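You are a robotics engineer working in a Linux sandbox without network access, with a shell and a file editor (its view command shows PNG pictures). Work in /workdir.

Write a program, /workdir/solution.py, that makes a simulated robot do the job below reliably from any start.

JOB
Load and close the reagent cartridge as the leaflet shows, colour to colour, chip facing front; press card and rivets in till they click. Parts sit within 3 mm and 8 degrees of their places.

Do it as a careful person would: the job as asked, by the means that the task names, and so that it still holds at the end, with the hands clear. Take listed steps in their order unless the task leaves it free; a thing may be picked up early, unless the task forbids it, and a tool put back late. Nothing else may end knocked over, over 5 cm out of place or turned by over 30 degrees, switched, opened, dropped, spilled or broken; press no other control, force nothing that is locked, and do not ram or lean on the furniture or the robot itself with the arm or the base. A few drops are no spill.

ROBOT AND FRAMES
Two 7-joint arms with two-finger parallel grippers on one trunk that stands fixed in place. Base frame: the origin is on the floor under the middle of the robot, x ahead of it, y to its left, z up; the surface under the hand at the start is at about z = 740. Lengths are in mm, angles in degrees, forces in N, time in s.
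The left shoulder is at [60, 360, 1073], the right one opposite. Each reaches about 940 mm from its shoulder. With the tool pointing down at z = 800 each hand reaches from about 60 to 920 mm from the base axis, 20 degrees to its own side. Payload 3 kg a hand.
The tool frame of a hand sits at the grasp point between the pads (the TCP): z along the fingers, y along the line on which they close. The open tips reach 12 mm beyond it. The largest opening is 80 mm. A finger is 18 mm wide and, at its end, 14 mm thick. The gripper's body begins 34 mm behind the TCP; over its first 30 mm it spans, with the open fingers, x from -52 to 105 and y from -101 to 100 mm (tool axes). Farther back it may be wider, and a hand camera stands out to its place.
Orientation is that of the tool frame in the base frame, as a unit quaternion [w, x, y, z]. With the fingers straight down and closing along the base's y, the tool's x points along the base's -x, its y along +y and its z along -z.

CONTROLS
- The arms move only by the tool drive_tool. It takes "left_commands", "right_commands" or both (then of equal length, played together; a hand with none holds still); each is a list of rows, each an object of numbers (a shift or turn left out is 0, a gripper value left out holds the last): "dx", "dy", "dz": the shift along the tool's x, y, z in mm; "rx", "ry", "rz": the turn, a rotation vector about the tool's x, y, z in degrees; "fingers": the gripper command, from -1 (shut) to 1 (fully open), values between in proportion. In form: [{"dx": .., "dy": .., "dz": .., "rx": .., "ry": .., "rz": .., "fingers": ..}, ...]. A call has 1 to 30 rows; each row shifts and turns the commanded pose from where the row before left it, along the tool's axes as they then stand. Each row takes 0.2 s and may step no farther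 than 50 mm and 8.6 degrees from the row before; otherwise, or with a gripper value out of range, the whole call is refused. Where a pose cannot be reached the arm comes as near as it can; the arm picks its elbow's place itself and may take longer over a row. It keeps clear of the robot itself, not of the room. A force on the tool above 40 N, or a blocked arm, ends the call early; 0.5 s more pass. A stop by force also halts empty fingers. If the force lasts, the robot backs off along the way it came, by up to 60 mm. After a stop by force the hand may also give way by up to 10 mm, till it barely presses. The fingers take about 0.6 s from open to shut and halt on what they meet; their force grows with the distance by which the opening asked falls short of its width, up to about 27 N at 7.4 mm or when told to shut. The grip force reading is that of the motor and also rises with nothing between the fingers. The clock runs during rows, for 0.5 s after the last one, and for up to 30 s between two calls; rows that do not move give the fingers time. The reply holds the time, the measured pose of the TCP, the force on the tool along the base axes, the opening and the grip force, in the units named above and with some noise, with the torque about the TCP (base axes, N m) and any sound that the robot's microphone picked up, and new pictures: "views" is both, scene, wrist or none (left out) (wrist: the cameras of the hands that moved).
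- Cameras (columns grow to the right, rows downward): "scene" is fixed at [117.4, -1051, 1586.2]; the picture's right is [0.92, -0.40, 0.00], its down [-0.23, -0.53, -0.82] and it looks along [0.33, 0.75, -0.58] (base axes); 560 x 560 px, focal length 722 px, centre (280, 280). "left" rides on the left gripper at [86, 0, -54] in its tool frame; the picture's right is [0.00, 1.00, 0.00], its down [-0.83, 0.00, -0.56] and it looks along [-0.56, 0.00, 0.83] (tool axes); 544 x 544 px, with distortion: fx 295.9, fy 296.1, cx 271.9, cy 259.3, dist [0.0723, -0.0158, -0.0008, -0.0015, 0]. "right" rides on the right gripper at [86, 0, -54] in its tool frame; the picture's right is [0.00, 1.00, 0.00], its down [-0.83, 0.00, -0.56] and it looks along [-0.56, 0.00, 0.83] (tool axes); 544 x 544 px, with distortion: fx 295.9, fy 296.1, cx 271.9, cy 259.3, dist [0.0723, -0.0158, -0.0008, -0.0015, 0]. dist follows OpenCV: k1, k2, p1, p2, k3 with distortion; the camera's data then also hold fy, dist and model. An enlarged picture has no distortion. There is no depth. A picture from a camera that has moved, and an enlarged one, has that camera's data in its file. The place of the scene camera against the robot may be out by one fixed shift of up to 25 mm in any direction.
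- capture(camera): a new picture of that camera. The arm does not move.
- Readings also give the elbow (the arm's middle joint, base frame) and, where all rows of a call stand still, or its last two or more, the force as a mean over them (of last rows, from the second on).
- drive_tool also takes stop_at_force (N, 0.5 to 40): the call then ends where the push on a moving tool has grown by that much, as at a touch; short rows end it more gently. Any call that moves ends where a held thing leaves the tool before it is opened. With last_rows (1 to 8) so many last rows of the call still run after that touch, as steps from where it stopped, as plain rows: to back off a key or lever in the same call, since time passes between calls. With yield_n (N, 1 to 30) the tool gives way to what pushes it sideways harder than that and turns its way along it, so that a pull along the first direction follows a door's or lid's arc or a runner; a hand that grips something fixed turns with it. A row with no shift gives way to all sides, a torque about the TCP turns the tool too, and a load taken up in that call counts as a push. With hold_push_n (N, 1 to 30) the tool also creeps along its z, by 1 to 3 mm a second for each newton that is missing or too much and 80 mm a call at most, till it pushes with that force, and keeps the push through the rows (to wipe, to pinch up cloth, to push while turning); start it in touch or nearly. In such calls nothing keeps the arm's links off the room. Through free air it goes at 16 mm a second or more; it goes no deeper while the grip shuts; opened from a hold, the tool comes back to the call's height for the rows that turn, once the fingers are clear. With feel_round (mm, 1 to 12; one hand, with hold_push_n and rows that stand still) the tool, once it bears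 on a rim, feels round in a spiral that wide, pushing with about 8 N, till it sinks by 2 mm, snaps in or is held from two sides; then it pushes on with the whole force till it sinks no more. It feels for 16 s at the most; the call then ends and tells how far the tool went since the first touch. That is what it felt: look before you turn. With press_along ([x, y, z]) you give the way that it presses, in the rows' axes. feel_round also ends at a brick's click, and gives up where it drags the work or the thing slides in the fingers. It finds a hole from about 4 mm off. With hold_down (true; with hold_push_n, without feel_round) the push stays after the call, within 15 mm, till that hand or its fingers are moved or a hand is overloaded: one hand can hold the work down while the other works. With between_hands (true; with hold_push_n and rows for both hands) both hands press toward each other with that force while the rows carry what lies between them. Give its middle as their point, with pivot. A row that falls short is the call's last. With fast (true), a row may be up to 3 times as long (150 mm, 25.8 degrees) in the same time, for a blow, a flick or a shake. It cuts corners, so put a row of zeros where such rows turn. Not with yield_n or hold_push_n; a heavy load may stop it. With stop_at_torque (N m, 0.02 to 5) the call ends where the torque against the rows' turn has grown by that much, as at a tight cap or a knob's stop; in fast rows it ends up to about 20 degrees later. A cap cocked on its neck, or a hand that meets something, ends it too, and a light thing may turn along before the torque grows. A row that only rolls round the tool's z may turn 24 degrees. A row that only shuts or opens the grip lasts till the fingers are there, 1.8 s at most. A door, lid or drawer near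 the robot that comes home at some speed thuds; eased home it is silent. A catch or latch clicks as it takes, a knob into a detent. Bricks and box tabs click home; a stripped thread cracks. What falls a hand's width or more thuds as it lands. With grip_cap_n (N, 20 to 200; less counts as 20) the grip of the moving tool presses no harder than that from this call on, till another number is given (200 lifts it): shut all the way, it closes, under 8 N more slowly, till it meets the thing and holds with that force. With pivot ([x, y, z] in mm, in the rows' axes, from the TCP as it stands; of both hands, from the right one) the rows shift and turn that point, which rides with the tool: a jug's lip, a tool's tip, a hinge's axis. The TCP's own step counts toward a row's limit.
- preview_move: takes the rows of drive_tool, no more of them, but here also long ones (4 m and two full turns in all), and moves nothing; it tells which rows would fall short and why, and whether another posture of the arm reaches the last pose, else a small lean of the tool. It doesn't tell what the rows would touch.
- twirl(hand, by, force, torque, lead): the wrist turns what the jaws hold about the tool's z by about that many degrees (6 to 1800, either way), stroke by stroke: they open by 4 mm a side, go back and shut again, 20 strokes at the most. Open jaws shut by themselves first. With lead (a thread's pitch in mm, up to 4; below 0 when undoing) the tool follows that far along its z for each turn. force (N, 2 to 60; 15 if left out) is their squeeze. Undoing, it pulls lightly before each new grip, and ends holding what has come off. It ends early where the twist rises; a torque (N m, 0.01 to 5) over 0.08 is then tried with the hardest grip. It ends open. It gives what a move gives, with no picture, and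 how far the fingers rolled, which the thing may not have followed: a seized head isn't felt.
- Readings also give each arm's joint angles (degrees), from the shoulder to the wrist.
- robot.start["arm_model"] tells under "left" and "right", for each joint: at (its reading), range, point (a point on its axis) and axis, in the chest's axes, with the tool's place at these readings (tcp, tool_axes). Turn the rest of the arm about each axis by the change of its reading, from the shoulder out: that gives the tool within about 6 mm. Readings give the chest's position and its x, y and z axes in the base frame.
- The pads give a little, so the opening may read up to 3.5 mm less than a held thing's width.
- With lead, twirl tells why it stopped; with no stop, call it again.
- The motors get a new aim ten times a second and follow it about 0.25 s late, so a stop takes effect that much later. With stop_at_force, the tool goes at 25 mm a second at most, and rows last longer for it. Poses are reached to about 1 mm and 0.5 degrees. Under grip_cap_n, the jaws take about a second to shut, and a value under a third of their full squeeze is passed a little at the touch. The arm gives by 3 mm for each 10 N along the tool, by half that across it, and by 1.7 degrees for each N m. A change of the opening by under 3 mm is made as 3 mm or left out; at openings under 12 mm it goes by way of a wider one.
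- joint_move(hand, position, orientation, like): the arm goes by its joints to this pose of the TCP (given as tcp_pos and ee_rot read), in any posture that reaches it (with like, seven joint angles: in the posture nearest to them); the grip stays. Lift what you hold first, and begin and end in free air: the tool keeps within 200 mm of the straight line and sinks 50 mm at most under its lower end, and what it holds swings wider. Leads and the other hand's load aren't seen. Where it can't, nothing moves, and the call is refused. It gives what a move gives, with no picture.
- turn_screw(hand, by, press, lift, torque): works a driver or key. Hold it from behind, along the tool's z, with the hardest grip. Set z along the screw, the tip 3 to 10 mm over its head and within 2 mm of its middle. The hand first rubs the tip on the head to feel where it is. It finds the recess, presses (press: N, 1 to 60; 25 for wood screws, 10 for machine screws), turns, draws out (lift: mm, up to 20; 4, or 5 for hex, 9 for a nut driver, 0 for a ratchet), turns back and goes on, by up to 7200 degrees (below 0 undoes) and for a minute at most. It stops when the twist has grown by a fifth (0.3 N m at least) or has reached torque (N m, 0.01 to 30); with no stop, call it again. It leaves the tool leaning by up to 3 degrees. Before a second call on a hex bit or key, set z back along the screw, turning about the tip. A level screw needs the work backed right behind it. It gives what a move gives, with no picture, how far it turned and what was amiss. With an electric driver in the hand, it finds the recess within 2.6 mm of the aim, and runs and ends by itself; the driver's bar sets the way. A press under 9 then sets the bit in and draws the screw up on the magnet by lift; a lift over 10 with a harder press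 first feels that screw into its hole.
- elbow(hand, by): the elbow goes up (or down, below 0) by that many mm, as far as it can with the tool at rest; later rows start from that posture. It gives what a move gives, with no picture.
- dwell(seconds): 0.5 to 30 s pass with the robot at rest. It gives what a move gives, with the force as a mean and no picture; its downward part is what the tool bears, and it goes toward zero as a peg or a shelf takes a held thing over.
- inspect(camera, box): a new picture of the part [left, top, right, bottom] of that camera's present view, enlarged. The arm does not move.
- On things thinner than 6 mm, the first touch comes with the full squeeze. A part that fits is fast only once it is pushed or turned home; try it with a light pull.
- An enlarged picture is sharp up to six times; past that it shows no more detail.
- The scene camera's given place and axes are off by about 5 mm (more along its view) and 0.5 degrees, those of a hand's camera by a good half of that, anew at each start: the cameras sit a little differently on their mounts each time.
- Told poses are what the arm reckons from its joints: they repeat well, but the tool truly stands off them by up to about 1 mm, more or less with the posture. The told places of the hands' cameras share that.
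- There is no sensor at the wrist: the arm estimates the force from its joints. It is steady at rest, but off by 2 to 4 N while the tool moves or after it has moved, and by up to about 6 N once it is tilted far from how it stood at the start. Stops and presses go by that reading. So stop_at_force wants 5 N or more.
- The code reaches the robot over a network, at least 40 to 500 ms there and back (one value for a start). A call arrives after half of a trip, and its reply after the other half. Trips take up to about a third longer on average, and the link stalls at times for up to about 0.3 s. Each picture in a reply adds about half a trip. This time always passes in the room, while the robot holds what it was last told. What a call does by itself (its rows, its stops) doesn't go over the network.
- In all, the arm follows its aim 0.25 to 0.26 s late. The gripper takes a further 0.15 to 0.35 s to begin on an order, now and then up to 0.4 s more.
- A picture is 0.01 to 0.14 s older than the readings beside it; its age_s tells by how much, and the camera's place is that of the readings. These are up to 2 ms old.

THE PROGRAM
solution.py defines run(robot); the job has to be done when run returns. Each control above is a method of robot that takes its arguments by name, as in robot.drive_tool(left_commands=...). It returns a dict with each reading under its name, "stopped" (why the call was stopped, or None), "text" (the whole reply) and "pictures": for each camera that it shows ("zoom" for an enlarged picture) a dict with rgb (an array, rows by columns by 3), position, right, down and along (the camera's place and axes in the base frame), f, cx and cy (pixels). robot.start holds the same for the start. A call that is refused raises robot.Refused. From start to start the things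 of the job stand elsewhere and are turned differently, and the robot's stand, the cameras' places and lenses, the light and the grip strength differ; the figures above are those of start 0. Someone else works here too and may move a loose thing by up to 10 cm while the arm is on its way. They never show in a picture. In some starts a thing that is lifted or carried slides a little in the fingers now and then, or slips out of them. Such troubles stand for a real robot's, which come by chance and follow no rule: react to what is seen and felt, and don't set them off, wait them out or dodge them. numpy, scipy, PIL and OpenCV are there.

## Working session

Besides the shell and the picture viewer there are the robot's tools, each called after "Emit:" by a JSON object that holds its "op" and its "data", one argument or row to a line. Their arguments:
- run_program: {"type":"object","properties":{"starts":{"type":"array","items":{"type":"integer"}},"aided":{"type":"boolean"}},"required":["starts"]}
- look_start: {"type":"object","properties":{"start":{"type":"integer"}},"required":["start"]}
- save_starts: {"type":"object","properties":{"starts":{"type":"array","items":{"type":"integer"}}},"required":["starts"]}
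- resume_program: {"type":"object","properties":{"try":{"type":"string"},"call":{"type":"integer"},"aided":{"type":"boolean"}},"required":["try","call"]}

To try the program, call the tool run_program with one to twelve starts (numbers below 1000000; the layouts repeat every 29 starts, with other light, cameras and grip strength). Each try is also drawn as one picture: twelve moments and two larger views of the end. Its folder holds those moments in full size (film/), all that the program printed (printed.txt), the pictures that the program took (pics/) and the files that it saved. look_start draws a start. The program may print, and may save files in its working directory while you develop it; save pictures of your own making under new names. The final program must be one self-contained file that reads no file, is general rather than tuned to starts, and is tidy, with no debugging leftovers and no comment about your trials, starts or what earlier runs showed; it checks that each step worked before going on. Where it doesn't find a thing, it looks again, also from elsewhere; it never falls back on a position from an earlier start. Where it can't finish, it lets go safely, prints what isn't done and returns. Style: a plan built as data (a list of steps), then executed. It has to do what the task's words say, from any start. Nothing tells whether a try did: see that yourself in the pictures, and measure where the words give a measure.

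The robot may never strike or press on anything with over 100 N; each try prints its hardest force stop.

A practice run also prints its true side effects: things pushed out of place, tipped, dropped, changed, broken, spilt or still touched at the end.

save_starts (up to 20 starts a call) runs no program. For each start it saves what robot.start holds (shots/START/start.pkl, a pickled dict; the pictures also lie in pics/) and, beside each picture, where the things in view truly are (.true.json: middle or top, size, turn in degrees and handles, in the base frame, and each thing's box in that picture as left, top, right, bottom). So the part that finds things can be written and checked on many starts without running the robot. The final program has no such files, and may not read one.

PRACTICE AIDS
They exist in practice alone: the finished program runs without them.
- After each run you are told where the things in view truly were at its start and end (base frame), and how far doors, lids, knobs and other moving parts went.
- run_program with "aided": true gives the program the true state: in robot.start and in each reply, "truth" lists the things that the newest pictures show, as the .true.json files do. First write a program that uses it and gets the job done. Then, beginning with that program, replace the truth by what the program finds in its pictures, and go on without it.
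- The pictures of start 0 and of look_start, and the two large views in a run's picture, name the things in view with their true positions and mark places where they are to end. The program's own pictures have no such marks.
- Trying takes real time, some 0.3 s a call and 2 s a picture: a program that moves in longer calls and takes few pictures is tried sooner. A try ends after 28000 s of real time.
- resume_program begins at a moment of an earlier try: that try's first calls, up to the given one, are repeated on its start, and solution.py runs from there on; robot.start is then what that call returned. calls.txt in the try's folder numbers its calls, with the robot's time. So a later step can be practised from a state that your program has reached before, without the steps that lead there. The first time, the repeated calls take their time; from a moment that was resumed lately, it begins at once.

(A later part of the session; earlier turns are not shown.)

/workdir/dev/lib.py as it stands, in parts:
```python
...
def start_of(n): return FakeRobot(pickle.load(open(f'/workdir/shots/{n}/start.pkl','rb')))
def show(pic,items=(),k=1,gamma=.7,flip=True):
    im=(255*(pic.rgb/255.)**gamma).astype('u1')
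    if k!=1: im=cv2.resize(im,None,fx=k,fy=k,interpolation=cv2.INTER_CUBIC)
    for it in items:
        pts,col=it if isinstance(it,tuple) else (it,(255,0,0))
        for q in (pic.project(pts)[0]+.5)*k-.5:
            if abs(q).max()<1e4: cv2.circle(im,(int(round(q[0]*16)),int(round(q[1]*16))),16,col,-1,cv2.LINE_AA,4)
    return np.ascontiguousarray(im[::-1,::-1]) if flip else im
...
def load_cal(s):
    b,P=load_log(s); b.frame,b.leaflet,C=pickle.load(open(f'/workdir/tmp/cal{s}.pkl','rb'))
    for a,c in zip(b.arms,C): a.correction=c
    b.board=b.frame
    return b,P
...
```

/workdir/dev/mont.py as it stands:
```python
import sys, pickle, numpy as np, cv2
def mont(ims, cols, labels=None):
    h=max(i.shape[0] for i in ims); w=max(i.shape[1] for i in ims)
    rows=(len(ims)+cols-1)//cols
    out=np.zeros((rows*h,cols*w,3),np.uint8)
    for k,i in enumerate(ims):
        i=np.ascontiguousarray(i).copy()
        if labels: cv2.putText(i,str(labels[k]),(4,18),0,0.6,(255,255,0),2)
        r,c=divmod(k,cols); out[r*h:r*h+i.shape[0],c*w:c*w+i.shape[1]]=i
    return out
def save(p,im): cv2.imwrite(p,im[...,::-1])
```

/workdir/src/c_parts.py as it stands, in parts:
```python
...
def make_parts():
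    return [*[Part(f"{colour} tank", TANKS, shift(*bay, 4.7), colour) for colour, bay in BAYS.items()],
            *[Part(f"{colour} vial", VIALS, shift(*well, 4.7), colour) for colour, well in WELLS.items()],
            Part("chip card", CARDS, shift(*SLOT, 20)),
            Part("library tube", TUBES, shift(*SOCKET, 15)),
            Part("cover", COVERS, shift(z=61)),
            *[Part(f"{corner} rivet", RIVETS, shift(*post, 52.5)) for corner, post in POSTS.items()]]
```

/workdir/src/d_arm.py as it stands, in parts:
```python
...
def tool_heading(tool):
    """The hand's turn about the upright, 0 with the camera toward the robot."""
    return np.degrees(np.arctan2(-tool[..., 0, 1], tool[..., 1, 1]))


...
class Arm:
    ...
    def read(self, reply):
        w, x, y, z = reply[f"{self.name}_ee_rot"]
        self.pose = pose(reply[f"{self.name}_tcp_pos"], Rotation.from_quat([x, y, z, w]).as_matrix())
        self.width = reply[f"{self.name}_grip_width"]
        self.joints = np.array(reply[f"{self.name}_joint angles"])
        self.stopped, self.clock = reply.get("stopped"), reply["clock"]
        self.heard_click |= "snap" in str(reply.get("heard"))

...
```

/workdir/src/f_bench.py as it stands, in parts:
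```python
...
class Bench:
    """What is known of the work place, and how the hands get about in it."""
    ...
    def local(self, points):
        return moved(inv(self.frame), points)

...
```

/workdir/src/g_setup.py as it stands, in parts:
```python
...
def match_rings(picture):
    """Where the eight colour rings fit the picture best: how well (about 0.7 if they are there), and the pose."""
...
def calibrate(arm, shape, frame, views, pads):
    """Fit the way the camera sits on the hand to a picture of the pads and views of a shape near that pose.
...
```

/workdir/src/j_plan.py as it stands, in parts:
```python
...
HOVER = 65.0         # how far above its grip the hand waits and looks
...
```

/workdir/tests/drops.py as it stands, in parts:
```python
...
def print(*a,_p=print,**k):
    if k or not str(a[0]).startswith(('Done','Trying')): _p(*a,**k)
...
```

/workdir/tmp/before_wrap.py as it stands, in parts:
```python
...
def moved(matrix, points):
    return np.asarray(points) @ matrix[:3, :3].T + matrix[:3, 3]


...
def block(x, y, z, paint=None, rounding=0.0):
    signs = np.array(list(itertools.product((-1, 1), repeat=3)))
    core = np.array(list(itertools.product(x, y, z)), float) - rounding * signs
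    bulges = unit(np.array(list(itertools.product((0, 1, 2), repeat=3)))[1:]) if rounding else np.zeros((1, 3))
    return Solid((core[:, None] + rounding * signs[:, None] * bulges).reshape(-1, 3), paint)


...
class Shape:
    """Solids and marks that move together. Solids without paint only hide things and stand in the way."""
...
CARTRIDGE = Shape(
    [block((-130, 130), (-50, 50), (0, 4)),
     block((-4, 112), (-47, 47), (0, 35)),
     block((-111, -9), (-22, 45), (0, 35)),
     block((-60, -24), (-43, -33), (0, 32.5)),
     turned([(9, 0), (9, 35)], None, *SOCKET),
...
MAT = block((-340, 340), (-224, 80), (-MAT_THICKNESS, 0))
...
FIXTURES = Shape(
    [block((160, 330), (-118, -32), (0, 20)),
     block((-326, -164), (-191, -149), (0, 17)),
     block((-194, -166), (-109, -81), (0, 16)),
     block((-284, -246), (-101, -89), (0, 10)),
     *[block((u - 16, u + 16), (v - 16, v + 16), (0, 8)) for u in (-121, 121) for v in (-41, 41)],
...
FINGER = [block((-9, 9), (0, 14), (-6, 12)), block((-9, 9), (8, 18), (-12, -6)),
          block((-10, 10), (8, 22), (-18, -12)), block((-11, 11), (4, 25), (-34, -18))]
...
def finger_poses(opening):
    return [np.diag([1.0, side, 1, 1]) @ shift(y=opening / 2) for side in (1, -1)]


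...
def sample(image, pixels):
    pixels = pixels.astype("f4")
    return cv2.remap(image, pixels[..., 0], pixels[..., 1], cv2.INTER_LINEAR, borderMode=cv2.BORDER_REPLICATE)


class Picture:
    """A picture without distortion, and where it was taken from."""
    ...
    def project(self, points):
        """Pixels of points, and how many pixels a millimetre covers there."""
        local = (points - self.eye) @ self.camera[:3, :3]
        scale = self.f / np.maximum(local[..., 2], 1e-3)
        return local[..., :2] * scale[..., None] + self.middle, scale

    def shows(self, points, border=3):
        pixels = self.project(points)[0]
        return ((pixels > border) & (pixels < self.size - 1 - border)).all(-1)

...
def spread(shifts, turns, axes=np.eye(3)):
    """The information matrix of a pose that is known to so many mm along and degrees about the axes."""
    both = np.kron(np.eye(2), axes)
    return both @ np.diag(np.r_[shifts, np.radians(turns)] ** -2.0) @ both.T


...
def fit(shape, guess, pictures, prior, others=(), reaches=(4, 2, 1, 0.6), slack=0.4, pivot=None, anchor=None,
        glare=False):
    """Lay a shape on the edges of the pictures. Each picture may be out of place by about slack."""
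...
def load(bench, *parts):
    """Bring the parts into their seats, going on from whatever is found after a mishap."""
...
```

```bash
cd /workdir && sed -n 1138,1255p solution.py; sed -n 1535,1646p solution.py; ls runs/033_start1010/pics | grep png | head -30 | tr '\n' ' '
```

```text
    return best


def find_cartridge(bench, pictures):
    """The cartridge's rough pose, from where the hands stand or else from further places along the table."""
    score, frame = max(map(match_rings, pictures), key=lambda match: match[0])
    for x, y in itertools.product((560, 680), (-200, 150, -500, 450)):
        if score < 0.42:
            score, frame = match_rings(bench.look(np.array([x, y, TABLE_HEIGHT + 60]), 400, distance=380))
    if score < 0.42:
        raise Trouble("the cartridge is nowhere to be seen")
    return frame


def calibrate(arm, shape, frame, views, pads):
    """Fit the way the camera sits on the hand to a picture of the pads and views of a shape near that pose.

    Gives the shape's pose and the share of the edges that agree with it.
    """
    starts = [frame @ shift(u, v) @ turn("z", yaw) for u, v, yaw in itertools.product((-8, 0, 8), (-8, 0, 8), (-1, 1))]
    singles = [max((fit(shape, start, [view], spread([9, 9, 5], [0.4, 0.4, 3]), reaches=(7, 4, 2, 1), slack=0.01)
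                    for start in starts), key=lambda single: single.quality).pose for view in views]
    frame, count = singles[0], 12 + 3 * len(views)
    total = np.r_[np.zeros(12), np.ravel([single[:3, 3] - frame[:3, 3] for single in singles])]
    total[2] = frame[2, 3] - TABLE_HEIGHT - MAT_THICKNESS
    frame = pose(frame[:3, 3]) @ turn("z", heading(frame[:3, 0]))
    information = np.eye(count) / 0.4 ** 2
    information[:6, :6], information[6:12, 6:12] = spread([30, 30, 1], [0.1, 0.1, 5]), spread([4] * 3, [0.4] * 3)
    for reach in (3, 2.5, 2, 1.5, 1, 0.6):
        pieces = []
        for index, picture in enumerate(views + [pads] * (reach <= 2)):
            if picture is not pads:
                drift = slice(12 + 3 * index, 15 + 3 * index)
                points, normals, _ = picture.outline(shape, shift(*total[drift]) @ frame, [])
                rows = np.zeros((len(points), count))
                rows[:, :3] = rows[:, drift] = normals
                rows[:, 3:6] = np.cross(points - frame[:3, 3], normals)
            else:
                sides = [PAD.outline(picture.tool @ matrix, picture.eye) for matrix in finger_poses(picture.opening)]
                points, normals, _ = map(np.concatenate, zip(*sides))
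                rows = np.zeros((len(points), count))
            axes = picture.camera[:3, :3]
            rows[:, 6:12] = -np.c_[normals @ axes, np.cross(points - picture.eye, normals) @ axes]
            pieces.append((rows, *picture.find_edges(points, normals, reach)))
        rows, offsets, clear = map(np.concatenate, zip(*pieces))
        tolerance = 0.15 + reach / 8
        change = robust_solve(rows, offsets, clear, tolerance, information, -information @ total)
        frame, total = nudged(frame, change[:6], frame[:3, 3]), total + change
        arm.correction = arm.correction @ nudged(np.eye(4), change[6:12], np.zeros(3))
    return frame, float(np.mean(clear * np.exp(-0.5 * ((rows @ change - offsets) / tolerance) ** 2)))


def find_leaflet(bench, pictures):
    """The leaflet's pose: where its lower rim is brightest against what lies around it. None if it is not seen."""
    rim = np.array([(x, 0, 0, -1) for x in range(-200, 201, 20)]
                   + [(211.5 * side, z, side, 0) for side in (-1, 1) for z in range(20, 160, 15)], float)
    sides = [moved(turn("x", -30), np.insert(rim[:, :2] + step * rim[:, 2:], 1, 0, axis=1)) for step in (-9, 9)]
    places = itertools.product(range(-250, 251, 12), range(88, 260, 7), range(-24, 25, 3))
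    poses = np.array([bench.frame @ shift(u, v, -MAT_THICKNESS) @ turn("z", yaw) for u, v, yaw in places])
    inside, outside = (carried(poses, points) for points in sides)
    contrast, views = np.zeros((2, *inside.shape[:2]))
    for picture in pictures:
        if picture.shows(inside[::50]).any():
            grey = cv2.blur(picture.tones.mean(2), (5, 5))
            light, dark = (sample(grey, picture.project(points)[0]) for points in (inside, outside))
            seen = picture.shows(inside) & picture.shows(outside)
            contrast += seen * np.clip((light - dark) / 70, -0.3, 1)
            views += seen
    scores = (contrast / (views + 0.5)).mean(1)
    if scores.max() > 0.2:
        prior = spread([15, 15, 0.5], [0.1, 0.1, 3])
        return fit(LEAFLET, poses[scores.argmax()], pictures, prior, reaches=(12, 6, 3), slack=1,
                   pivot=np.zeros(3)).pose
    return None


def calibrate_arm(bench, arm):
    """Learn how the arm's camera sits, on the cartridge or else on the rack at its side; gives the pictures."""
    arm.set_opening(50)
    arm.drive(None, None)
    pads = arm.picture(arm.pose[:3, 3], 48)
    arm.set_opening(80)
    rack = (-245, -150, 16) if arm.name == "left" else (245, -75, 20)
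    for shape, middle, swing in ((CARTRIDGE, (0, 0, 40), 80), (CARTRIDGE, (0, 0, 40), 55), (FIXTURES, rack, 70)):
        views = []
        for roll in (0, -swing, swing):
            with suppress(Trouble):
                views.append(bench.look(bench.point(*middle), 140, roll, arm=arm))
                if shape is CARTRIDGE and not bench.hands and len(views) == 1:
                    score, frame = match_rings(views[0])
                    bench.frame = frame if score > 0.42 else bench.frame
        if len(views) == 3:
            arm.correction = np.eye(4)
            frame, agreement = calibrate(arm, shape, bench.frame, views, pads)
            if agreement > 0.65:
                if not bench.hands:
                    bench.frame = frame
                arm.frame = frame if shape is CARTRIDGE else bench.frame
                bench.hands.append(arm)
                return views
    return []


def set_up(bench):
    """Find the cartridge and the leaflet, and fit the hands' cameras."""
    pictures = [Picture(bench.robot.start["pictures"][arm.name], arm) for arm in bench.arms]
    bench.frame = find_cartridge(bench, pictures)
    bench.leaflet = bench.frame @ shift(0, 90, -MAT_THICKNESS)
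    bench.hands = []
    for arm in sorted(bench.arms, key=lambda arm: norm(arm.shoulder - bench.frame[:3, 3])):
        pictures += calibrate_arm(bench, arm)
    if not bench.hands:
        raise Trouble("the cartridge does not show clearly in the hands' cameras")
    bench.album = pictures


# ---------------------------------------------------------------- finding the parts



def scan(bench, places, rolls=(-55, 55), radius=125, distance=270, **more):
    """Pictures of each place (base axes) from different sides."""
    pictures = []
    for index, place in enumerate(places):
        for roll in rolls[::(-1) ** index]:
            with suppress(Trouble):
                pictures.append(bench.look(place, radius, roll, distance, **more))
    return pictures


def review(bench, pictures):
    """Count those loose parts as lost that the pictures should show and do not."""
    for part in bench.parts:
        if part.pose is not None and not bench.is_seated(part):
            near = [picture for picture in pictures if picture.shows(part.middle)]
            result = fit(part.shape, part.pose, near, spread([3] * 3, [3] * 3), bench.obstacles(part), slack=0.6)
            if result.shown.sum() > 0.8 and result.quality < 0.4:
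                part.lose()


def make_sure(bench, part):
    """Tell by a closer look whether a part is there and which way round; a tie goes to the least turn."""
    def merit(result):
        return result.evidence - (gap(result.pose, part.trace)[1] / 15 if part.trace is not None else 0)

    pictures = scan(bench, [part.middle], (-35, 35), part.shape.radius + 15, 200 + part.shape.radius, slant=42)
    best = max(examine(part.kind, part.pose, pictures, bench.obstacles(part)), key=merit)
    if best.shown.sum() > 0.5:
        part.pose = best.pose if best.quality > 0.5 else None


def sweep_over(bench, places, rolls):
    """Look at the places (bench axes) for all parts that are lost."""
    fresh = scan(bench, [bench.point(u, np.clip(v, -260, 110), 15) for u, v in places], rolls)
    bench.album = bench.album[-10:] + fresh
    review(bench, fresh)
    for part in find_parts(bench, bench.album, LEVELS):
        make_sure(bench, part)


def look_closely(bench, part):
    """Look from all sides at where a part was lost, for it may lean on something or stick in it."""
    pictures = scan(bench, [bench.point(*last_seen(bench, part), WELL_TOP)], (-130, -45, 45, 130),
                    90 + part.shape.radius)
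    if len(pictures) > 1 and identify(bench, [part], pictures, [leaning_guesses(bench, part, pictures)]):
        make_sure(bench, part)


def last_seen(bench, part):
    return bench.local(moved(part.trace, part.shape.centre))[:2]


def search(bench, wanted):
    """Look for the lost ones of the wanted parts: where they were last, round about, then everywhere."""
    bench.album = []
    for part in wanted:
        for places in (np.zeros((1, 2)), AROUND):
            if part.pose is None and part.trace is not None:
                sweep_over(bench, last_seen(bench, part) + places, (-55, 55))
        if part.pose is None and part.trace is not None:
            look_closely(bench, part)
    for places, rolls in ((SURVEY + (80, 45), (-80, 25)), (SURVEY * (1.3, 1.2), (-20, 85))):
        if any(part.pose is None for part in wanted):
            sweep_over(bench, places, rolls)


def survey(bench):
    """Look over the whole bench."""
    pictures = scan(bench, [bench.point(u, v, 15) for u, v in SURVEY])
    bench.board = fit(FIXTURES, bench.frame, pictures, spread([2, 2, 0.1], [0.02, 0.02, 0.6]), pivot=np.zeros(3)).pose
    leaflet = find_leaflet(bench, bench.album + pictures)
    if leaflet is not None:
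        bench.leaflet = leaflet
    for part in find_parts(bench, pictures):
        make_sure(bench, part)
    search(bench, bench.parts)


def spot_check(bench, part, arm, prior):
    """Bring the part's pose up to date by a picture from where the hand is; tells by how much it was out."""
    picture = arm.picture(part.middle, part.shape.radius + 20)
    result = fit(part.shape, part.pose, [picture], prior, bench.obstacles(part), (5, 3, 1.5, 0.8), slack=0.05)
    if result.shown[0] < 0.2:
        return 0.0
    if result.found[0] < 0.42:
        part.lose()
        raise Trouble(f"the {part.name} does not show where it should be")
    before, part.pose = part.middle, result.pose
    return norm(part.middle - before)


def inspect_seats(bench, parts):
    """Look at the cartridge from three sides and measure it and the parts in it anew."""
    pictures = scan(bench, [bench.point(0, 0, 55)], (-75, 0, 75), 135, 220, arm=bench.hands[0])
    result = fit(CARTRIDGE, bench.frame, pictures, spread([2, 2, 0.5], [0.1, 0.1, 1]), bench.loose(), (2, 1, 0.6))
    if result.quality > 0.5:
        bench.frame = bench.hands[0].frame = result.pose
    for part in parts:
        if part.pose is not None:
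            result = fit(part.shape, part.pose, pictures, spread([2, 2, 4], [3] * 3), bench.obstacles(part))
            if result.quality > 0.42:
                part.pose = result.pose
            elif result.shown.sum() > 0.3:
                part.lose()


# ---------------------------------------------------------------- choosing grips

HOVER = 65.0         # how far above its grip the hand waits and looks
ONE_HALT = 18.0      # what it counts that a part will have to be set down and taken once more
000_left.png 000_right.png 000_scene.png 003_zoom.png 009_zoom.png 011_zoom.png 014_zoom.png 017_zoom.png 024_zoom.png 026_zoom.png 029_zoom.png 032_zoom.png 034_zoom.png 037_zoom.png 039_zoom.png 042_zoom.png 044_zoom.png 047_zoom.png 049_zoom.png 052_zoom.png 054_zoom.png 059_zoom.png 062_zoom.png 064_zoom.png 067_zoom.png 069_zoom.png 072_zoom.png 074_zoom.png 077_zoom.png 081_zoom.png 
```

```bash
cd /workdir && ls shots | tr '\n' ' '; cat > tmp/a1010.py <<'EOF'
exec(open('/workdir/dev/lib.py').read())
from PIL import Image
run='runs/033_start1010'
b=Bench(start_of(0),make_parts())
L,R=b.arms
def P(n,arm,w=80):
    f=glob.glob(f'{run}/pics/{n:03d}_zoom.png')[0]; d=json.load(open(f[:-3]+'json')); d['rgb']=np.array(Image.open(f).convert('RGB')); arm.width=w
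    return Picture(d,arm)
for n in (3,9,11,14,17,24,26,29,32,34,494,506,517,528,539,549,560):
    print(n,P(n,L).tool[:3,3],tool_heading(P(n,L).tool),P(n,L).tool[:3,2])
for s in ('left','right'): print(json.load(open(f'{run}/pics/000_{s}.json')))
print(L.mount)
EOF
OMP_NUM_THREADS=1 python3 tmp/a1010.py
```

```text
0 1 10 11 12 13 14 15 16 17 18 19 2 20 21 22 23 24 25 26 27 28 3 4 5 6 7 8 9 3 [ 605.94 -292.32 1034.96] -0.265120522498479 [ 0.  0. -1.]
9 [685.08 -31.11 968.3 ] 27.542185183062255 [-0.  0. -1.]
11 [682.21 -38.01 968.8 ] 107.21815986696772 [-0. -0. -1.]
14 [684.03 -37.72 968.48] -52.738311608083926 [ 0.  0. -1.]
17 [ 470.27  780.05 1019.76] 59.40679541393159 [-0.  0. -1.]
24 [691.91 -34.48 969.35] -32.2939814921389 [ 0.01  0.   -1.  ]
26 [691.98 -35.56 969.35] -112.11151835962688 [ 0. -0. -1.]
29 [690.34 -35.06 969.73] 47.51698081106122 [ 0.   -0.01 -1.  ]
32 [498.21 382.56 962.24] -52.84404932243904 [-0.  0. -1.]
34 [497.52 371.39 961.7 ] 56.89731058784308 [-0.  0. -1.]
494 [462.37 136.77 827.22] 55.18864251247938 [ 0.  0. -1.]
506 [463.52 141.07 828.06] -125.0130255127793 [-0.   -0.01 -1.  ]
517 [461.58 137.44 831.26] 54.67661425787218 [-0.01  0.   -1.  ]
528 [462.78 140.05 827.83] -125.0454545331323 [-0. -0. -1.]
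539 [462.53 138.97 827.78] 54.65829519355009 [-0.  0. -1.]
549 [463.02 139.06 830.18] -124.99268376181034 [ 0.  0. -1.]
560 [462.67 138.68 831.16] 54.9744318049101 [ 0. -0. -1.]
{'position': [560.2, 212.3, 1136.0], 'right': [0.0025, 1.0, -0.0006], 'down': [0.8265, -0.0017, 0.5629], 'along': [0.5629, -0.0019, -0.8265], 'f': 295.9, 'cx': 271.9, 'cy': 259.3, 'fy': 296.1, 'dist': [0.0723, -0.0158, -0.0008, -0.0015, 0], 'model': 'radial', 'age_s': 0.114}
{'position': [520.4, -293.1, 1089.6], 'right': [0.0027, 1.0, -0.0007], 'down': [0.8269, -0.0018, 0.5624], 'along': [0.5624, -0.0022, -0.8269], 'f': 295.9, 'cx': 271.9, 'cy': 259.3, 'fy': 296.1, 'dist': [0.0723, -0.0158, -0.0008, -0.0015, 0], 'model': 'radial', 'age_s': 0.099}
[[  0.    -0.83  -0.56  85.39]
 [  1.     0.    -0.    -0.83]
 [  0.    -0.56   0.83 -54.82]
 [  0.     0.     0.     1.  ]]
```

Emit:
{"op": "save_starts", "data": {
  "starts": [1010,1003]
}}

```text
shots/1010: start.pkl, pics/000_scene.true.json, pics/000_right.true.json, pics/000_left.true.json
shots/1003: start.pkl, pics/000_scene.true.json, pics/000_right.true.json, pics/000_left.true.json
```

```bash
cd /workdir && cat > tmp/a1010.py <<'EOF'
exec(open('/workdir/dev/lib.py').read())
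from PIL import Image
run='runs/033_start1010'
b=Bench(start_of(1010),make_parts())
L,R=b.arms
def P(n,arm,w=80):
    f=glob.glob(f'{run}/pics/{n:03d}_zoom.png')[0]; d=json.load(open(f[:-3]+'json')); d['rgb']=np.array(Image.open(f).convert('RGB')); arm.width=w
    return Picture(d,arm)
if not os.path.exists('tmp/c1010.pkl'):
    b.frame=match_rings(P(9,R))[1]
    b.frame,a=calibrate(R,CARTRIDGE,b.frame,[P(n,R) for n in (9,11,14)],P(3,R,50)); print(a)
    fl,a=calibrate(L,CARTRIDGE,b.frame,[P(n,L) for n in (24,26,29)],P(17,L,50)); print(a, inv(b.frame)@fl)
    pics=[P(n,L) for n in (32,34,37,39,42,44,47,49,52,54)]+[P(n,R) for n in (59,62,64,67,69,72,74,77)]
    for p in pics: print(b.local(p.tool[:3,3]))
    b.board=fit(FIXTURES,b.frame,pics,spread([2,2,.1],[.02,.02,.6]),pivot=np.zeros(3)).pose
    pickle.dump((b.frame,b.board,L.correction,R.correction),open('tmp/c1010.pkl','wb'))
b.frame,b.board,L.correction,R.correction=pickle.load(open('tmp/c1010.pkl','rb'))
print(b.frame, inv(b.frame)@b.board)
if __name__=='__main__':
  ims=[]
  for n,a in ((494,R),(506,R),(517,R),(528,L),(539,L),(549,L)):
    p=P(n,a,22)
    edge=np.array([(u,v,17) for u in np.arange(-326,-163.9,1) for v in (-191,-149)]+[(-164,v,17) for v in np.arange(-191,-149)]+[(u,-191,0) for u in np.arange(-326,-163.9,1)])
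    ims.append(show(p,[(moved(b.board,edge),(255,0,0))],k=.8,flip=False))
    tip=np.concatenate([moved(p.tool@m,FINGER[0].corners) for m in finger_poses(21.8)])
    print(n,'finger max v',moved(inv(b.board),tip)[:,1].max(),'tip z',moved(inv(b.board),tip)[:,2].min()-HOVER)
  save(mont(ims,3),'tmp/s.png') if 0 else Image.fromarray(np.vstack([np.hstack(ims[:3]),np.hstack(ims[3:])])).save('tmp/s.png')
EOF
OMP_NUM_THREADS=1 python3 tmp/a1010.py
```

```text
0.9065841008972668
0.9200576345081383 [[ 1.    0.   -0.   -0.06]
 [-0.    1.    0.    0.28]
 [ 0.   -0.    1.   -0.2 ]
 [ 0.    0.    0.    1.  ]]
[-426.36 -173.12  213.95]
[-415.27 -175.27  213.41]
[-257.37 -176.42  214.29]
[-267.43 -169.52  214.1 ]
[-107.17 -168.41  214.01]
[ -99.13 -176.63  214.11]
[  59.26 -177.39  214.7 ]
[  53.51 -166.71  214.05]
[ 214.03 -165.58  214.36]
[ 218.49 -176.88  214.37]
[ 374.67 -171.63  214.44]
[ 382.76 -174.69  214.49]
[382.19  30.36 213.95]
[375.05  33.3  213.9 ]
[215.6   32.66 213.88]
[223.9   31.73 214.09]
[ 64.45  31.76 212.87]
[ 55.97  32.15 212.89]
[[  0.04   1.    -0.   690.51]
 [ -1.     0.04   0.   -35.48]
 [  0.     0.     1.   748.67]
 [  0.     0.     0.     1.  ]] [[ 1.   -0.   -0.    0.13]
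 [ 0.    1.    0.    0.21]
 [ 0.   -0.    1.    0.04]
 [ 0.    0.    0.    1.  ]]
494 finger max v -194.3908286870111 tip z 1.4931879352246824
506 finger max v -194.19019781546922 tip z 2.3049804210568254
517 finger max v -195.1790803200255 tip z 5.375892907141065
528 finger max v -193.96652614620734 tip z 2.425529216326254
539 finger max v -195.21315962378696 tip z 2.3560339362179548
549 finger max v -193.7548671428995 tip z 4.7678847424402875
```

View /workdir/tmp/s.png

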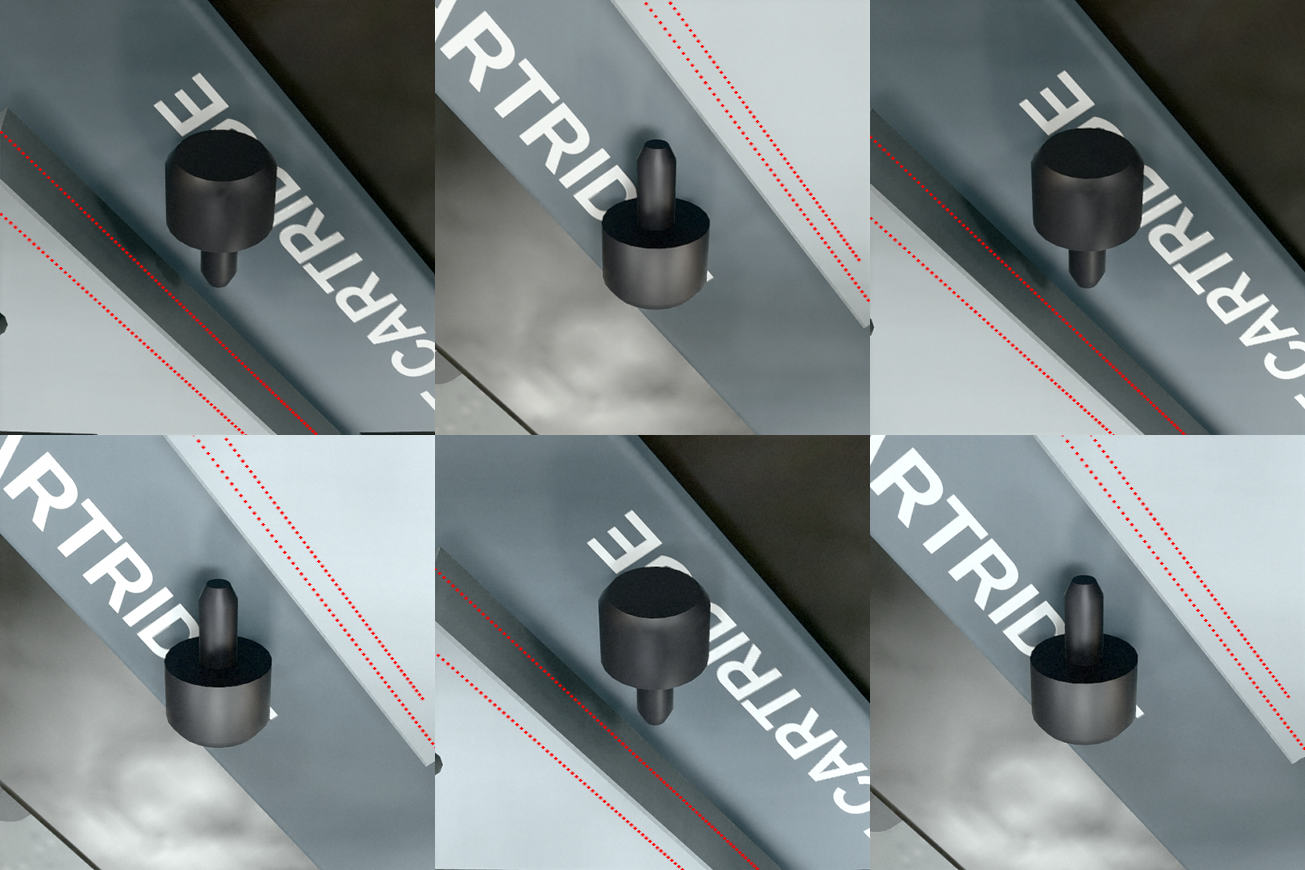

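```bash
cd /workdir && ls tmp/cal*.pkl | tr '\n' ' '; cat > tmp/fix_meas.py <<'EOF'
exec(open('/workdir/dev/lib.py').read())
from PIL import Image
import re
names=['vial rack','rivet strip','tube stand','card stand']
ids=sorted(int(re.findall(r'\d+',f)[0]) for f in glob.glob('tmp/cal[0-9]*.pkl'))
res={}
for s in ids[:12]:
    b,P=load_cal(s)
    pics=[p for k in P for p in P[k] if p.tool[2,3]>900]
    B=fit(FIXTURES,b.frame,pics,spread([2,2,.1],[.02,.02,.6]),pivot=np.zeros(3)).pose
    for nm,so in list(zip(names,FIXTURES.solids))+[('mat',MAT)]:
        lo,hi=so.low,so.high; out=[]
        for ax,side in ((0,-1),(0,1),(1,-1),(1,1)):
            e=(lo if side<0 else hi)[ax]; ds=np.arange(-9,9.01,.25); ts=np.linspace(lo[1-ax]+2,hi[1-ax]-2,40)
            pts=np.zeros((len(ts),len(ds),3)); pts[...,ax]=e+ds; pts[...,1-ax]=ts[:,None]; pts[...,2]=hi[2]
            W=moved(B,pts); prof=np.zeros(len(ds)-4); 
            for p in pics:
                ok=p.shows(W).all(1)
                if ok.sum()<10: continue
                t=sample(p.tones,p.project(W[ok])[0]); g=norm(t[:,4:]-t[:,:-4],axis=2); prof+=np.median(g,0)
            out.append(e+ds[2:-2][prof.argmax()])
        res.setdefault(nm,[]).append(out)
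for nm,so in list(zip(names,FIXTURES.solids))+[('mat',MAT)]:
    r=np.array(res[nm]); print(nm,'model',so.low,so.high,'\n  measured',np.median(r,0),'min',r.min(0),'max',r.max(0))
EOF
OMP_NUM_THREADS=1 python3 tmp/fix_meas.py
```

```text
tmp/cal0.pkl tmp/cal1.pkl tmp/cal11.pkl tmp/cal14.pkl tmp/cal16.pkl tmp/cal18.pkl tmp/cal2.pkl tmp/cal20.pkl tmp/cal23.pkl tmp/cal28.pkl tmp/cal4.pkl tmp/cal5.pkl tmp/cal8.pkl vial rack model [ 160. -118.    0.] [330. -32.  20.] 
  measured [ 159.75  330.12 -118.12  -32.25] min [ 159.25  329.5  -118.75  -32.75] max [ 160.75  330.5  -117.75  -32.  ]
rivet strip model [-326. -191.    0.] [-164. -149.   17.] 
  measured [-326.   -164.25 -191.12 -149.25] min [-326.5  -164.75 -191.5  -149.5 ] max [-325.5  -163.75 -190.75 -149.  ]
tube stand model [-194. -109.    0.] [-166.  -81.   16.] 
  measured [-193.88 -166.38 -108.5   -81.12] min [-194.5  -166.75 -109.5   -82.  ] max [-193.   -165.75 -108.25  -80.5 ]
card stand model [-284. -101.    0.] [-246.  -89.   10.] 
  measured [-280.88 -249.25  -98.25  -92.  ] min [-281.25 -250.   -102.5   -97.5 ] max [-280.25 -246.5   -98.    -89.  ]
mat model [-340. -224.   -8.] [340.  80.   0.] 
  measured [-340.12  339.62 -224.75   83.88] min [-340.5   339.25 -225.     83.5 ] max [-339.    340.25 -224.25   84.5 ]
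```

```bash
cd /workdir && cat runs/032_start1003/printed.txt; ls runs/032_start1003/pics | grep png | sort -n | tail -50 | tr '\n' ' '; echo; cat runs/032_start1004/printed.txt;  cat runs/032_start1002/printed.txt
```

```text
Done: find the cartridge.
Done: find the parts.
Done: clear the space behind the cartridge.
Done: load the tanks.
Done: load the back row of vials.
Done: load the front row of vials.
Done: press in the card and load the tube.
Done: check the load.
Done: put on the cover.
Trying again: the fingers are 0 mm apart where the front left rivet should be between them.
Trying again: the fingers met something on their way to the front right rivet.
Done: press in the rivets.
Done: check the cover and the rivets.
Done: take the hands away.
300_zoom.png 310_zoom.png 313_zoom.png 320_zoom.png 326_zoom.png 329_zoom.png 331_zoom.png 334_zoom.png 337_zoom.png 343_zoom.png 349_zoom.png 354_zoom.png 361_zoom.png 368_zoom.png 373_zoom.png 381_zoom.png 389_zoom.png 397_zoom.png 399_zoom.png 404_zoom.png 411_zoom.png 417_zoom.png 420_zoom.png 428_zoom.png 431_zoom.png 436_zoom.png 438_zoom.png 443_zoom.png 450_zoom.png 456_zoom.png 460_zoom.png 463_zoom.png 470_zoom.png 477_zoom.png 482_zoom.png 490_zoom.png 493_zoom.png 503_zoom.png 505_zoom.png 509_zoom.png 516_zoom.png 519_zoom.png 525_zoom.png 532_zoom.png 538_zoom.png 542_zoom.png 550_zoom.png 552_zoom.png 554_zoom.png 556_zoom.png 
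Done: find the cartridge.
Done: find the parts.
Done: clear the space behind the cartridge.
Done: load the tanks.
Done: load the back row of vials.
Done: load the front row of vials.
Trying again: no grip fits on the library tube.
Done: press in the card and load the tube.
Done: check the load.
Done: put on the cover.
Done: press in the rivets.
Done: check the cover and the rivets.
Done: take the hands away.
Done: find the cartridge.
Done: find the parts.
Done: clear the space behind the cartridge.
Done: load the tanks.
Done: load the back row of vials.
Done: load the front row of vials.
Done: press in the card and load the tube.
Done: check the load.
Done: put on the cover.
Trying again: the front left rivet does not show where it should be.
Done: press in the rivets.
Done: check the cover and the rivets.
Done: take the hands away.
```

```bash
cd /workdir && cat > tmp/a1010b.py <<'EOF'
__name__='x'
exec(open('/workdir/tmp/a1010.py').read())
ns=sorted(int(os.path.basename(f)[:3]) for f in glob.glob(run+'/pics/*_zoom.png'))
BOTH=Shape(FIXTURES.solids[:3]+CARTRIDGE.solids,FIXTURES.marks+CARTRIDGE.marks)
RACKS=Shape(FIXTURES.solids[:3]+[block((-340,340),(-224.8,84),(-8,0))],FIXTURES.marks)
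for n in ns:
    if n<30: continue
    best=None
    for a in (L,R):
        p=P(n,a,25)
        for nm,sh in (('racks',RACKS),('cart',CARTRIDGE)):
            r=fit(sh,b.board,[p],spread([4,4,.1],[.02,.02,.05]),reaches=(7,4,2,1),slack=.01,pivot=np.zeros(3))
            if r.shown[0]>.05 and (best is None or r.found[0]>best[0]): best=(r.found[0],a.name,nm,(inv(b.board)@r.pose)[:2,3],r.shown[0])
    print(n,b.local(p.tool[:3,3]).round(),best and ('%.2f'%best[0],*best[1:4],'%.2f'%best[4]))
EOF
OMP_NUM_THREADS=1 python3 tmp/a1010b.py
```

```text
[[  0.04   1.    -0.   690.51]
 [ -1.     0.04   0.   -35.48]
 [  0.     0.     1.   748.67]
 [  0.     0.     0.     1.  ]] [[ 1.   -0.   -0.    0.13]
 [ 0.    1.    0.    0.21]
 [ 0.   -0.    1.    0.04]
 [ 0.    0.    0.    1.  ]]
32 [-425. -172.  214.] ('0.95', 'left', 'racks', array([ 0.29, -0.59]), '0.15')
34 [-417. -174.  213.] None
37 [-259. -175.  214.] ('0.95', 'left', 'racks', array([-0.12, -0.23]), '0.20')
39 [-266. -169.  214.] ('0.94', 'left', 'racks', array([-0.04,  0.21]), '0.19')
42 [-105. -168.  214.] ('0.99', 'left', 'cart', array([ 0.04, -0.45]), '0.16')
44 [-100. -175.  214.] ('0.98', 'left', 'racks', array([-0.2 ,  0.15]), '0.10')
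47 [  59. -176.  214.] ('0.98', 'left', 'cart', array([ 0.27, -0.23]), '0.42')
49 [  55. -167.  214.] ('0.88', 'left', 'racks', array([ 0.45, -0.12]), '0.47')
52 [ 216. -166.  214.] ('0.93', 'left', 'racks', array([0.04, 0.42]), '0.69')
54 [ 218. -175.  214.] ('0.98', 'left', 'cart', array([ 0.58, -0.09]), '0.16')
59 [ 375. -172.  214.] ('0.97', 'right', 'racks', array([-0.06,  0.15]), '0.10')
62 [ 383. -175.  214.] ('0.97', 'right', 'racks', array([0.03, 0.5 ]), '0.50')
64 [382.  30. 214.] ('0.97', 'right', 'racks', array([-0.24,  0.14]), '0.10')
67 [375.  33. 214.] ('0.02', 'left', 'racks', array([-0.08,  0.43]), '0.06')
69 [216.  33. 214.] ('0.91', 'right', 'cart', array([-0.22, -0.03]), '0.09')
72 [224.  32. 214.] ('0.95', 'right', 'cart', array([ 0.07, -0.07]), '0.66')
74 [ 64.  32. 213.] ('0.97', 'right', 'cart', array([-0.  , -0.39]), '0.92')
77 [ 56.  32. 213.] ('0.97', 'right', 'cart', array([-0.41, -0.42]), '0.89')
81 [-99.  31. 216.] ('0.92', 'left', 'cart', array([-0.48, -0.66]), '0.20')
83 [-105.   36.  213.] ('0.95', 'left', 'cart', array([-0.63, -0.04]), '0.61')
85 [-265.   35.  213.] ('0.92', 'left', 'cart', array([-0.79, -0.56]), '0.07')
88 [-257.   31.  213.] None
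90 [-416.   31.  213.] None
93 [-425.   34.  213.] None
97 [-238.    1.  112.] None
104 [-92.  14. 123.] ('0.66', 'left', 'racks', array([-0.28, -0.49]), '0.20')
111 [-92.  15. 115.] ('0.88', 'left', 'cart', array([-0.81,  1.31]), '0.07')
114 [-178.    0.  112.] None
121 [-58.  15. 124.] ('0.50', 'left', 'racks', array([-0.11, -1.25]), '0.25')
130 [-60.  11. 117.] ('0.97', 'left', 'cart', array([-1.8 , -2.53]), '0.21')
133 [-395.   -9.  105.] None
140 [-25.  15. 123.] ('0.85', 'left', 'racks', array([-0.54, -2.47]), '0.20')
147 [-27.  12. 118.] ('0.85', 'left', 'cart', array([-2.11, -2.34]), '0.43')
154 [218. -21. 116.] ('0.95', 'right', 'racks', array([-0.45, -1.97]), '0.29')
160 [ 40.  27. 124.] ('0.90', 'right', 'cart', array([-0.86, -2.56]), '0.77')
167 [ 38.  24. 116.] ('0.87', 'right', 'cart', array([-1.2 , -2.79]), '0.45')
170 [219.  35. 114.] None
177 [ 68.  26. 125.] ('0.83', 'right', 'cart', array([-1.21, -2.33]), '0.86')
183 [ 66.  26. 119.] ('0.78', 'right', 'cart', array([-0.85, -1.9 ]), '0.58')
186 [ 391. -137.  105.] None
193 [ 96.  26. 126.] ('0.70', 'right', 'cart', array([-0.93, -2.01]), '0.84')
199 [ 95.  25. 118.] ('0.75', 'right', 'cart', array([-1.03, -2.57]), '0.47')
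203 [382. -15.  73.] None
209 [ 270. -185.   28.] None
216 [ 283. -184.  214.] ('0.87', 'right', 'racks', array([ 0.08, -1.39]), '0.80')
218 [ 275. -182.  214.] ('0.87', 'right', 'racks', array([-0.21, -1.16]), '0.56')
224 [ 264. -188.   84.] ('0.99', 'left', 'racks', array([-0.47, -1.01]), '0.08')
232 [ 280. -188.   56.] ('0.97', 'left', 'racks', array([ 0.43, -1.51]), '0.37')
240 [ 283. -184.  213.] ('0.88', 'right', 'racks', array([-0.25, -1.22]), '0.80')
243 [ 275. -182.  213.] ('0.87', 'right', 'racks', array([-0.21, -1.29]), '0.56')
246 [ 279. -180.  115.] None
252 [ 12.  26. 125.] ('0.83', 'right', 'cart', array([-0.81, -2.9 ]), '0.56')
259 [ 10.  23. 117.] ('0.67', 'right', 'cart', array([-1.17, -3.49]), '0.27')
262 [181.  65. 113.] None
268 [ 11. -27. 124.] ('0.78', 'right', 'cart', array([-1.1 , -3.25]), '0.56')
275 [ 11. -31. 117.] ('0.34', 'right', 'cart', array([1.74, 0.54]), '0.26')
278 [405. -79. 105.] None
284 [ 40. -27. 125.] ('0.74', 'right', 'cart', array([-1.13, -3.23]), '0.76')
291 [ 38. -30. 116.] ('0.82', 'right', 'cart', array([-1.15, -3.44]), '0.42')
294 [265. -16. 113.] ('0.92', 'right', 'racks', array([-0.09, -1.32]), '0.30')
300 [ 68. -27. 125.] ('0.65', 'right', 'cart', array([-0.92, -3.26]), '0.86')
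307 [ 67. -31. 118.] ('0.75', 'right', 'cart', array([-1.05, -3.1 ]), '0.50')
310 [224. -53. 116.] ('0.84', 'right', 'racks', array([ 0.03, -1.68]), '0.41')
316 [ 95. -27. 125.] ('0.58', 'right', 'cart', array([-1.1 , -3.13]), '0.87')
322 [ 95. -30. 120.] ('0.68', 'right', 'cart', array([-0.8 , -3.11]), '0.37')
327 [-263.  -95.   98.] None
333 [-40. -38. 110.] ('0.66', 'right', 'racks', array([ 4.84, -6.2 ]), '0.31')
341 [-42. -41. 119.] ('0.38', 'left', 'cart', array([0.62, 1.11]), '0.07')
345 [-190.  -60.  107.] None
351 [-87. -34. 118.] ('0.30', 'right', 'cart', array([-0.98,  2.  ]), '0.50')
357 [-88. -37. 120.] ('0.86', 'left', 'cart', array([-1.75, -3.8 ]), '0.07')
360 [-11.  -1. 207.] ('0.87', 'right', 'racks', array([-0.35, -3.25]), '0.10')
363 [ -6.  10. 206.] ('0.75', 'right', 'cart', array([-1.16, -3.48]), '0.98')
365 [  9.   9. 207.] ('0.95', 'right', 'racks', array([ 0.35, -2.15]), '0.26')
368 [   5. -142.   82.] ('0.87', 'right', 'racks', array([-1.11, -2.95]), '0.20')
374 [ 4.  0. 94.] ('0.93', 'right', 'racks', array([-0.16, -3.  ]), '0.08')
383 [  3.  -4. 143.] ('0.86', 'right', 'racks', array([-0.48, -3.19]), '0.10')
386 [-312. -104.   81.] None
392 [-150.  -69.   98.] ('0.41', 'right', 'cart', array([-0.16, -5.37]), '0.17')
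400 [-126.  -48.  142.] ('0.23', 'left', 'cart', array([-6.65,  2.85]), '0.07')
404 [-121.  -40.  139.] None
411 [-121.  -43.  141.] None
416 [-110. -213.   81.] None
420 [-106. -217.   82.] None
428 [-160.   51.   98.] ('0.49', 'right', 'cart', array([-2.04,  0.94]), '0.07')
436 [-131.   40.  142.] None
440 [-120.   42.  140.] None
448 [-121.   39.  141.] None
454 [-377. -147.   72.] None
461 [156.  -7.  97.] ('0.14', 'left', 'cart', array([-4.73, -0.22]), '0.79')
467 [128. -25. 143.] ('0.22', 'right', 'cart', array([-2.77,  1.37]), '0.16')
470 [122. -28. 139.] ('0.24', 'left', 'cart', array([-1.75,  2.83]), '0.11')
478 [121. -30. 141.] ('0.23', 'left', 'cart', array([ 2.15, -0.83]), '0.12')
481 [-186. -204.   75.] ('0.99', 'right', 'racks', array([ 0.39, -3.61]), '0.31')
487 [-211. -224.  214.] ('0.93', 'right', 'racks', array([ 0.53, -3.67]), '0.20')
491 [-216. -228.  213.] ('0.29', 'right', 'racks', array([0.23, 1.91]), '0.20')
494 [-184. -220.   79.] None
500 [-191. -212.  214.] ('0.92', 'right', 'racks', array([ 0.38, -3.72]), '0.20')
502 [-197. -217.  214.] ('0.92', 'right', 'racks', array([ 0.35, -3.46]), '0.20')
506 [-184. -220.   79.] None
511 [-188. -212.  214.] ('0.32', 'left', 'racks', array([ 2.72, -2.09]), '0.20')
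513 [-196. -217.  214.] ('0.25', 'right', 'racks', array([-0.77,  2.04]), '0.20')
517 [-185. -220.   83.] None
522 [-190. -211.  214.] ('0.94', 'right', 'racks', array([ 0.65, -3.49]), '0.20')
524 [-197. -216.  213.] ('0.94', 'right', 'racks', array([ 0.22, -3.43]), '0.20')
528 [-183. -220.   79.] None
533 [-200. -210.  213.] ('0.98', 'left', 'racks', array([ 0.72, -3.4 ]), '0.14')
535 [-194. -216.  213.] ('0.97', 'left', 'racks', array([ 0.51, -3.59]), '0.20')
539 [-186. -219.   79.] None
544 [-201. -211.  214.] ('0.98', 'left', 'racks', array([ 0.54, -3.14]), '0.14')
546 [-195. -216.  214.] ('0.97', 'left', 'racks', array([ 0.61, -3.41]), '0.20')
549 [-182. -220.   82.] None
554 [-200. -209.  214.] ('0.97', 'left', 'racks', array([ 0.47, -3.1 ]), '0.14')
556 [-194. -216.  213.] ('0.96', 'left', 'racks', array([ 0.5 , -3.36]), '0.20')
560 [-186. -219.   82.] None
567 [ -67. -170.   29.] None
575 [ -66. -178.  213.] None
577 [ -61. -185.  213.] ('0.57', 'left', 'cart', array([-0.04, -2.86]), '0.24')
584 [ -66. -170.   78.] None
592 [164.  27.  99.] ('0.15', 'left', 'cart', array([ 3.32, -4.55]), '0.80')
600 [127.  28. 142.] ('0.23', 'right', 'cart', array([-1.12, -4.77]), '0.19')
603 [121.  28. 139.] ('0.28', 'right', 'cart', array([2.4 , 2.86]), '0.11')
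611 [120.  28. 141.] ('0.22', 'right', 'cart', array([1.24, 1.44]), '0.11')
613 [-11.  -3. 206.] ('0.88', 'right', 'racks', array([-0.61, -3.52]), '0.10')
615 [ -6.  11. 207.] ('0.13', 'right', 'cart', array([-2.45, -6.84]), '0.97')
617 [  8.   9. 207.] ('0.94', 'right', 'racks', array([ 0.23, -2.45]), '0.27')
```

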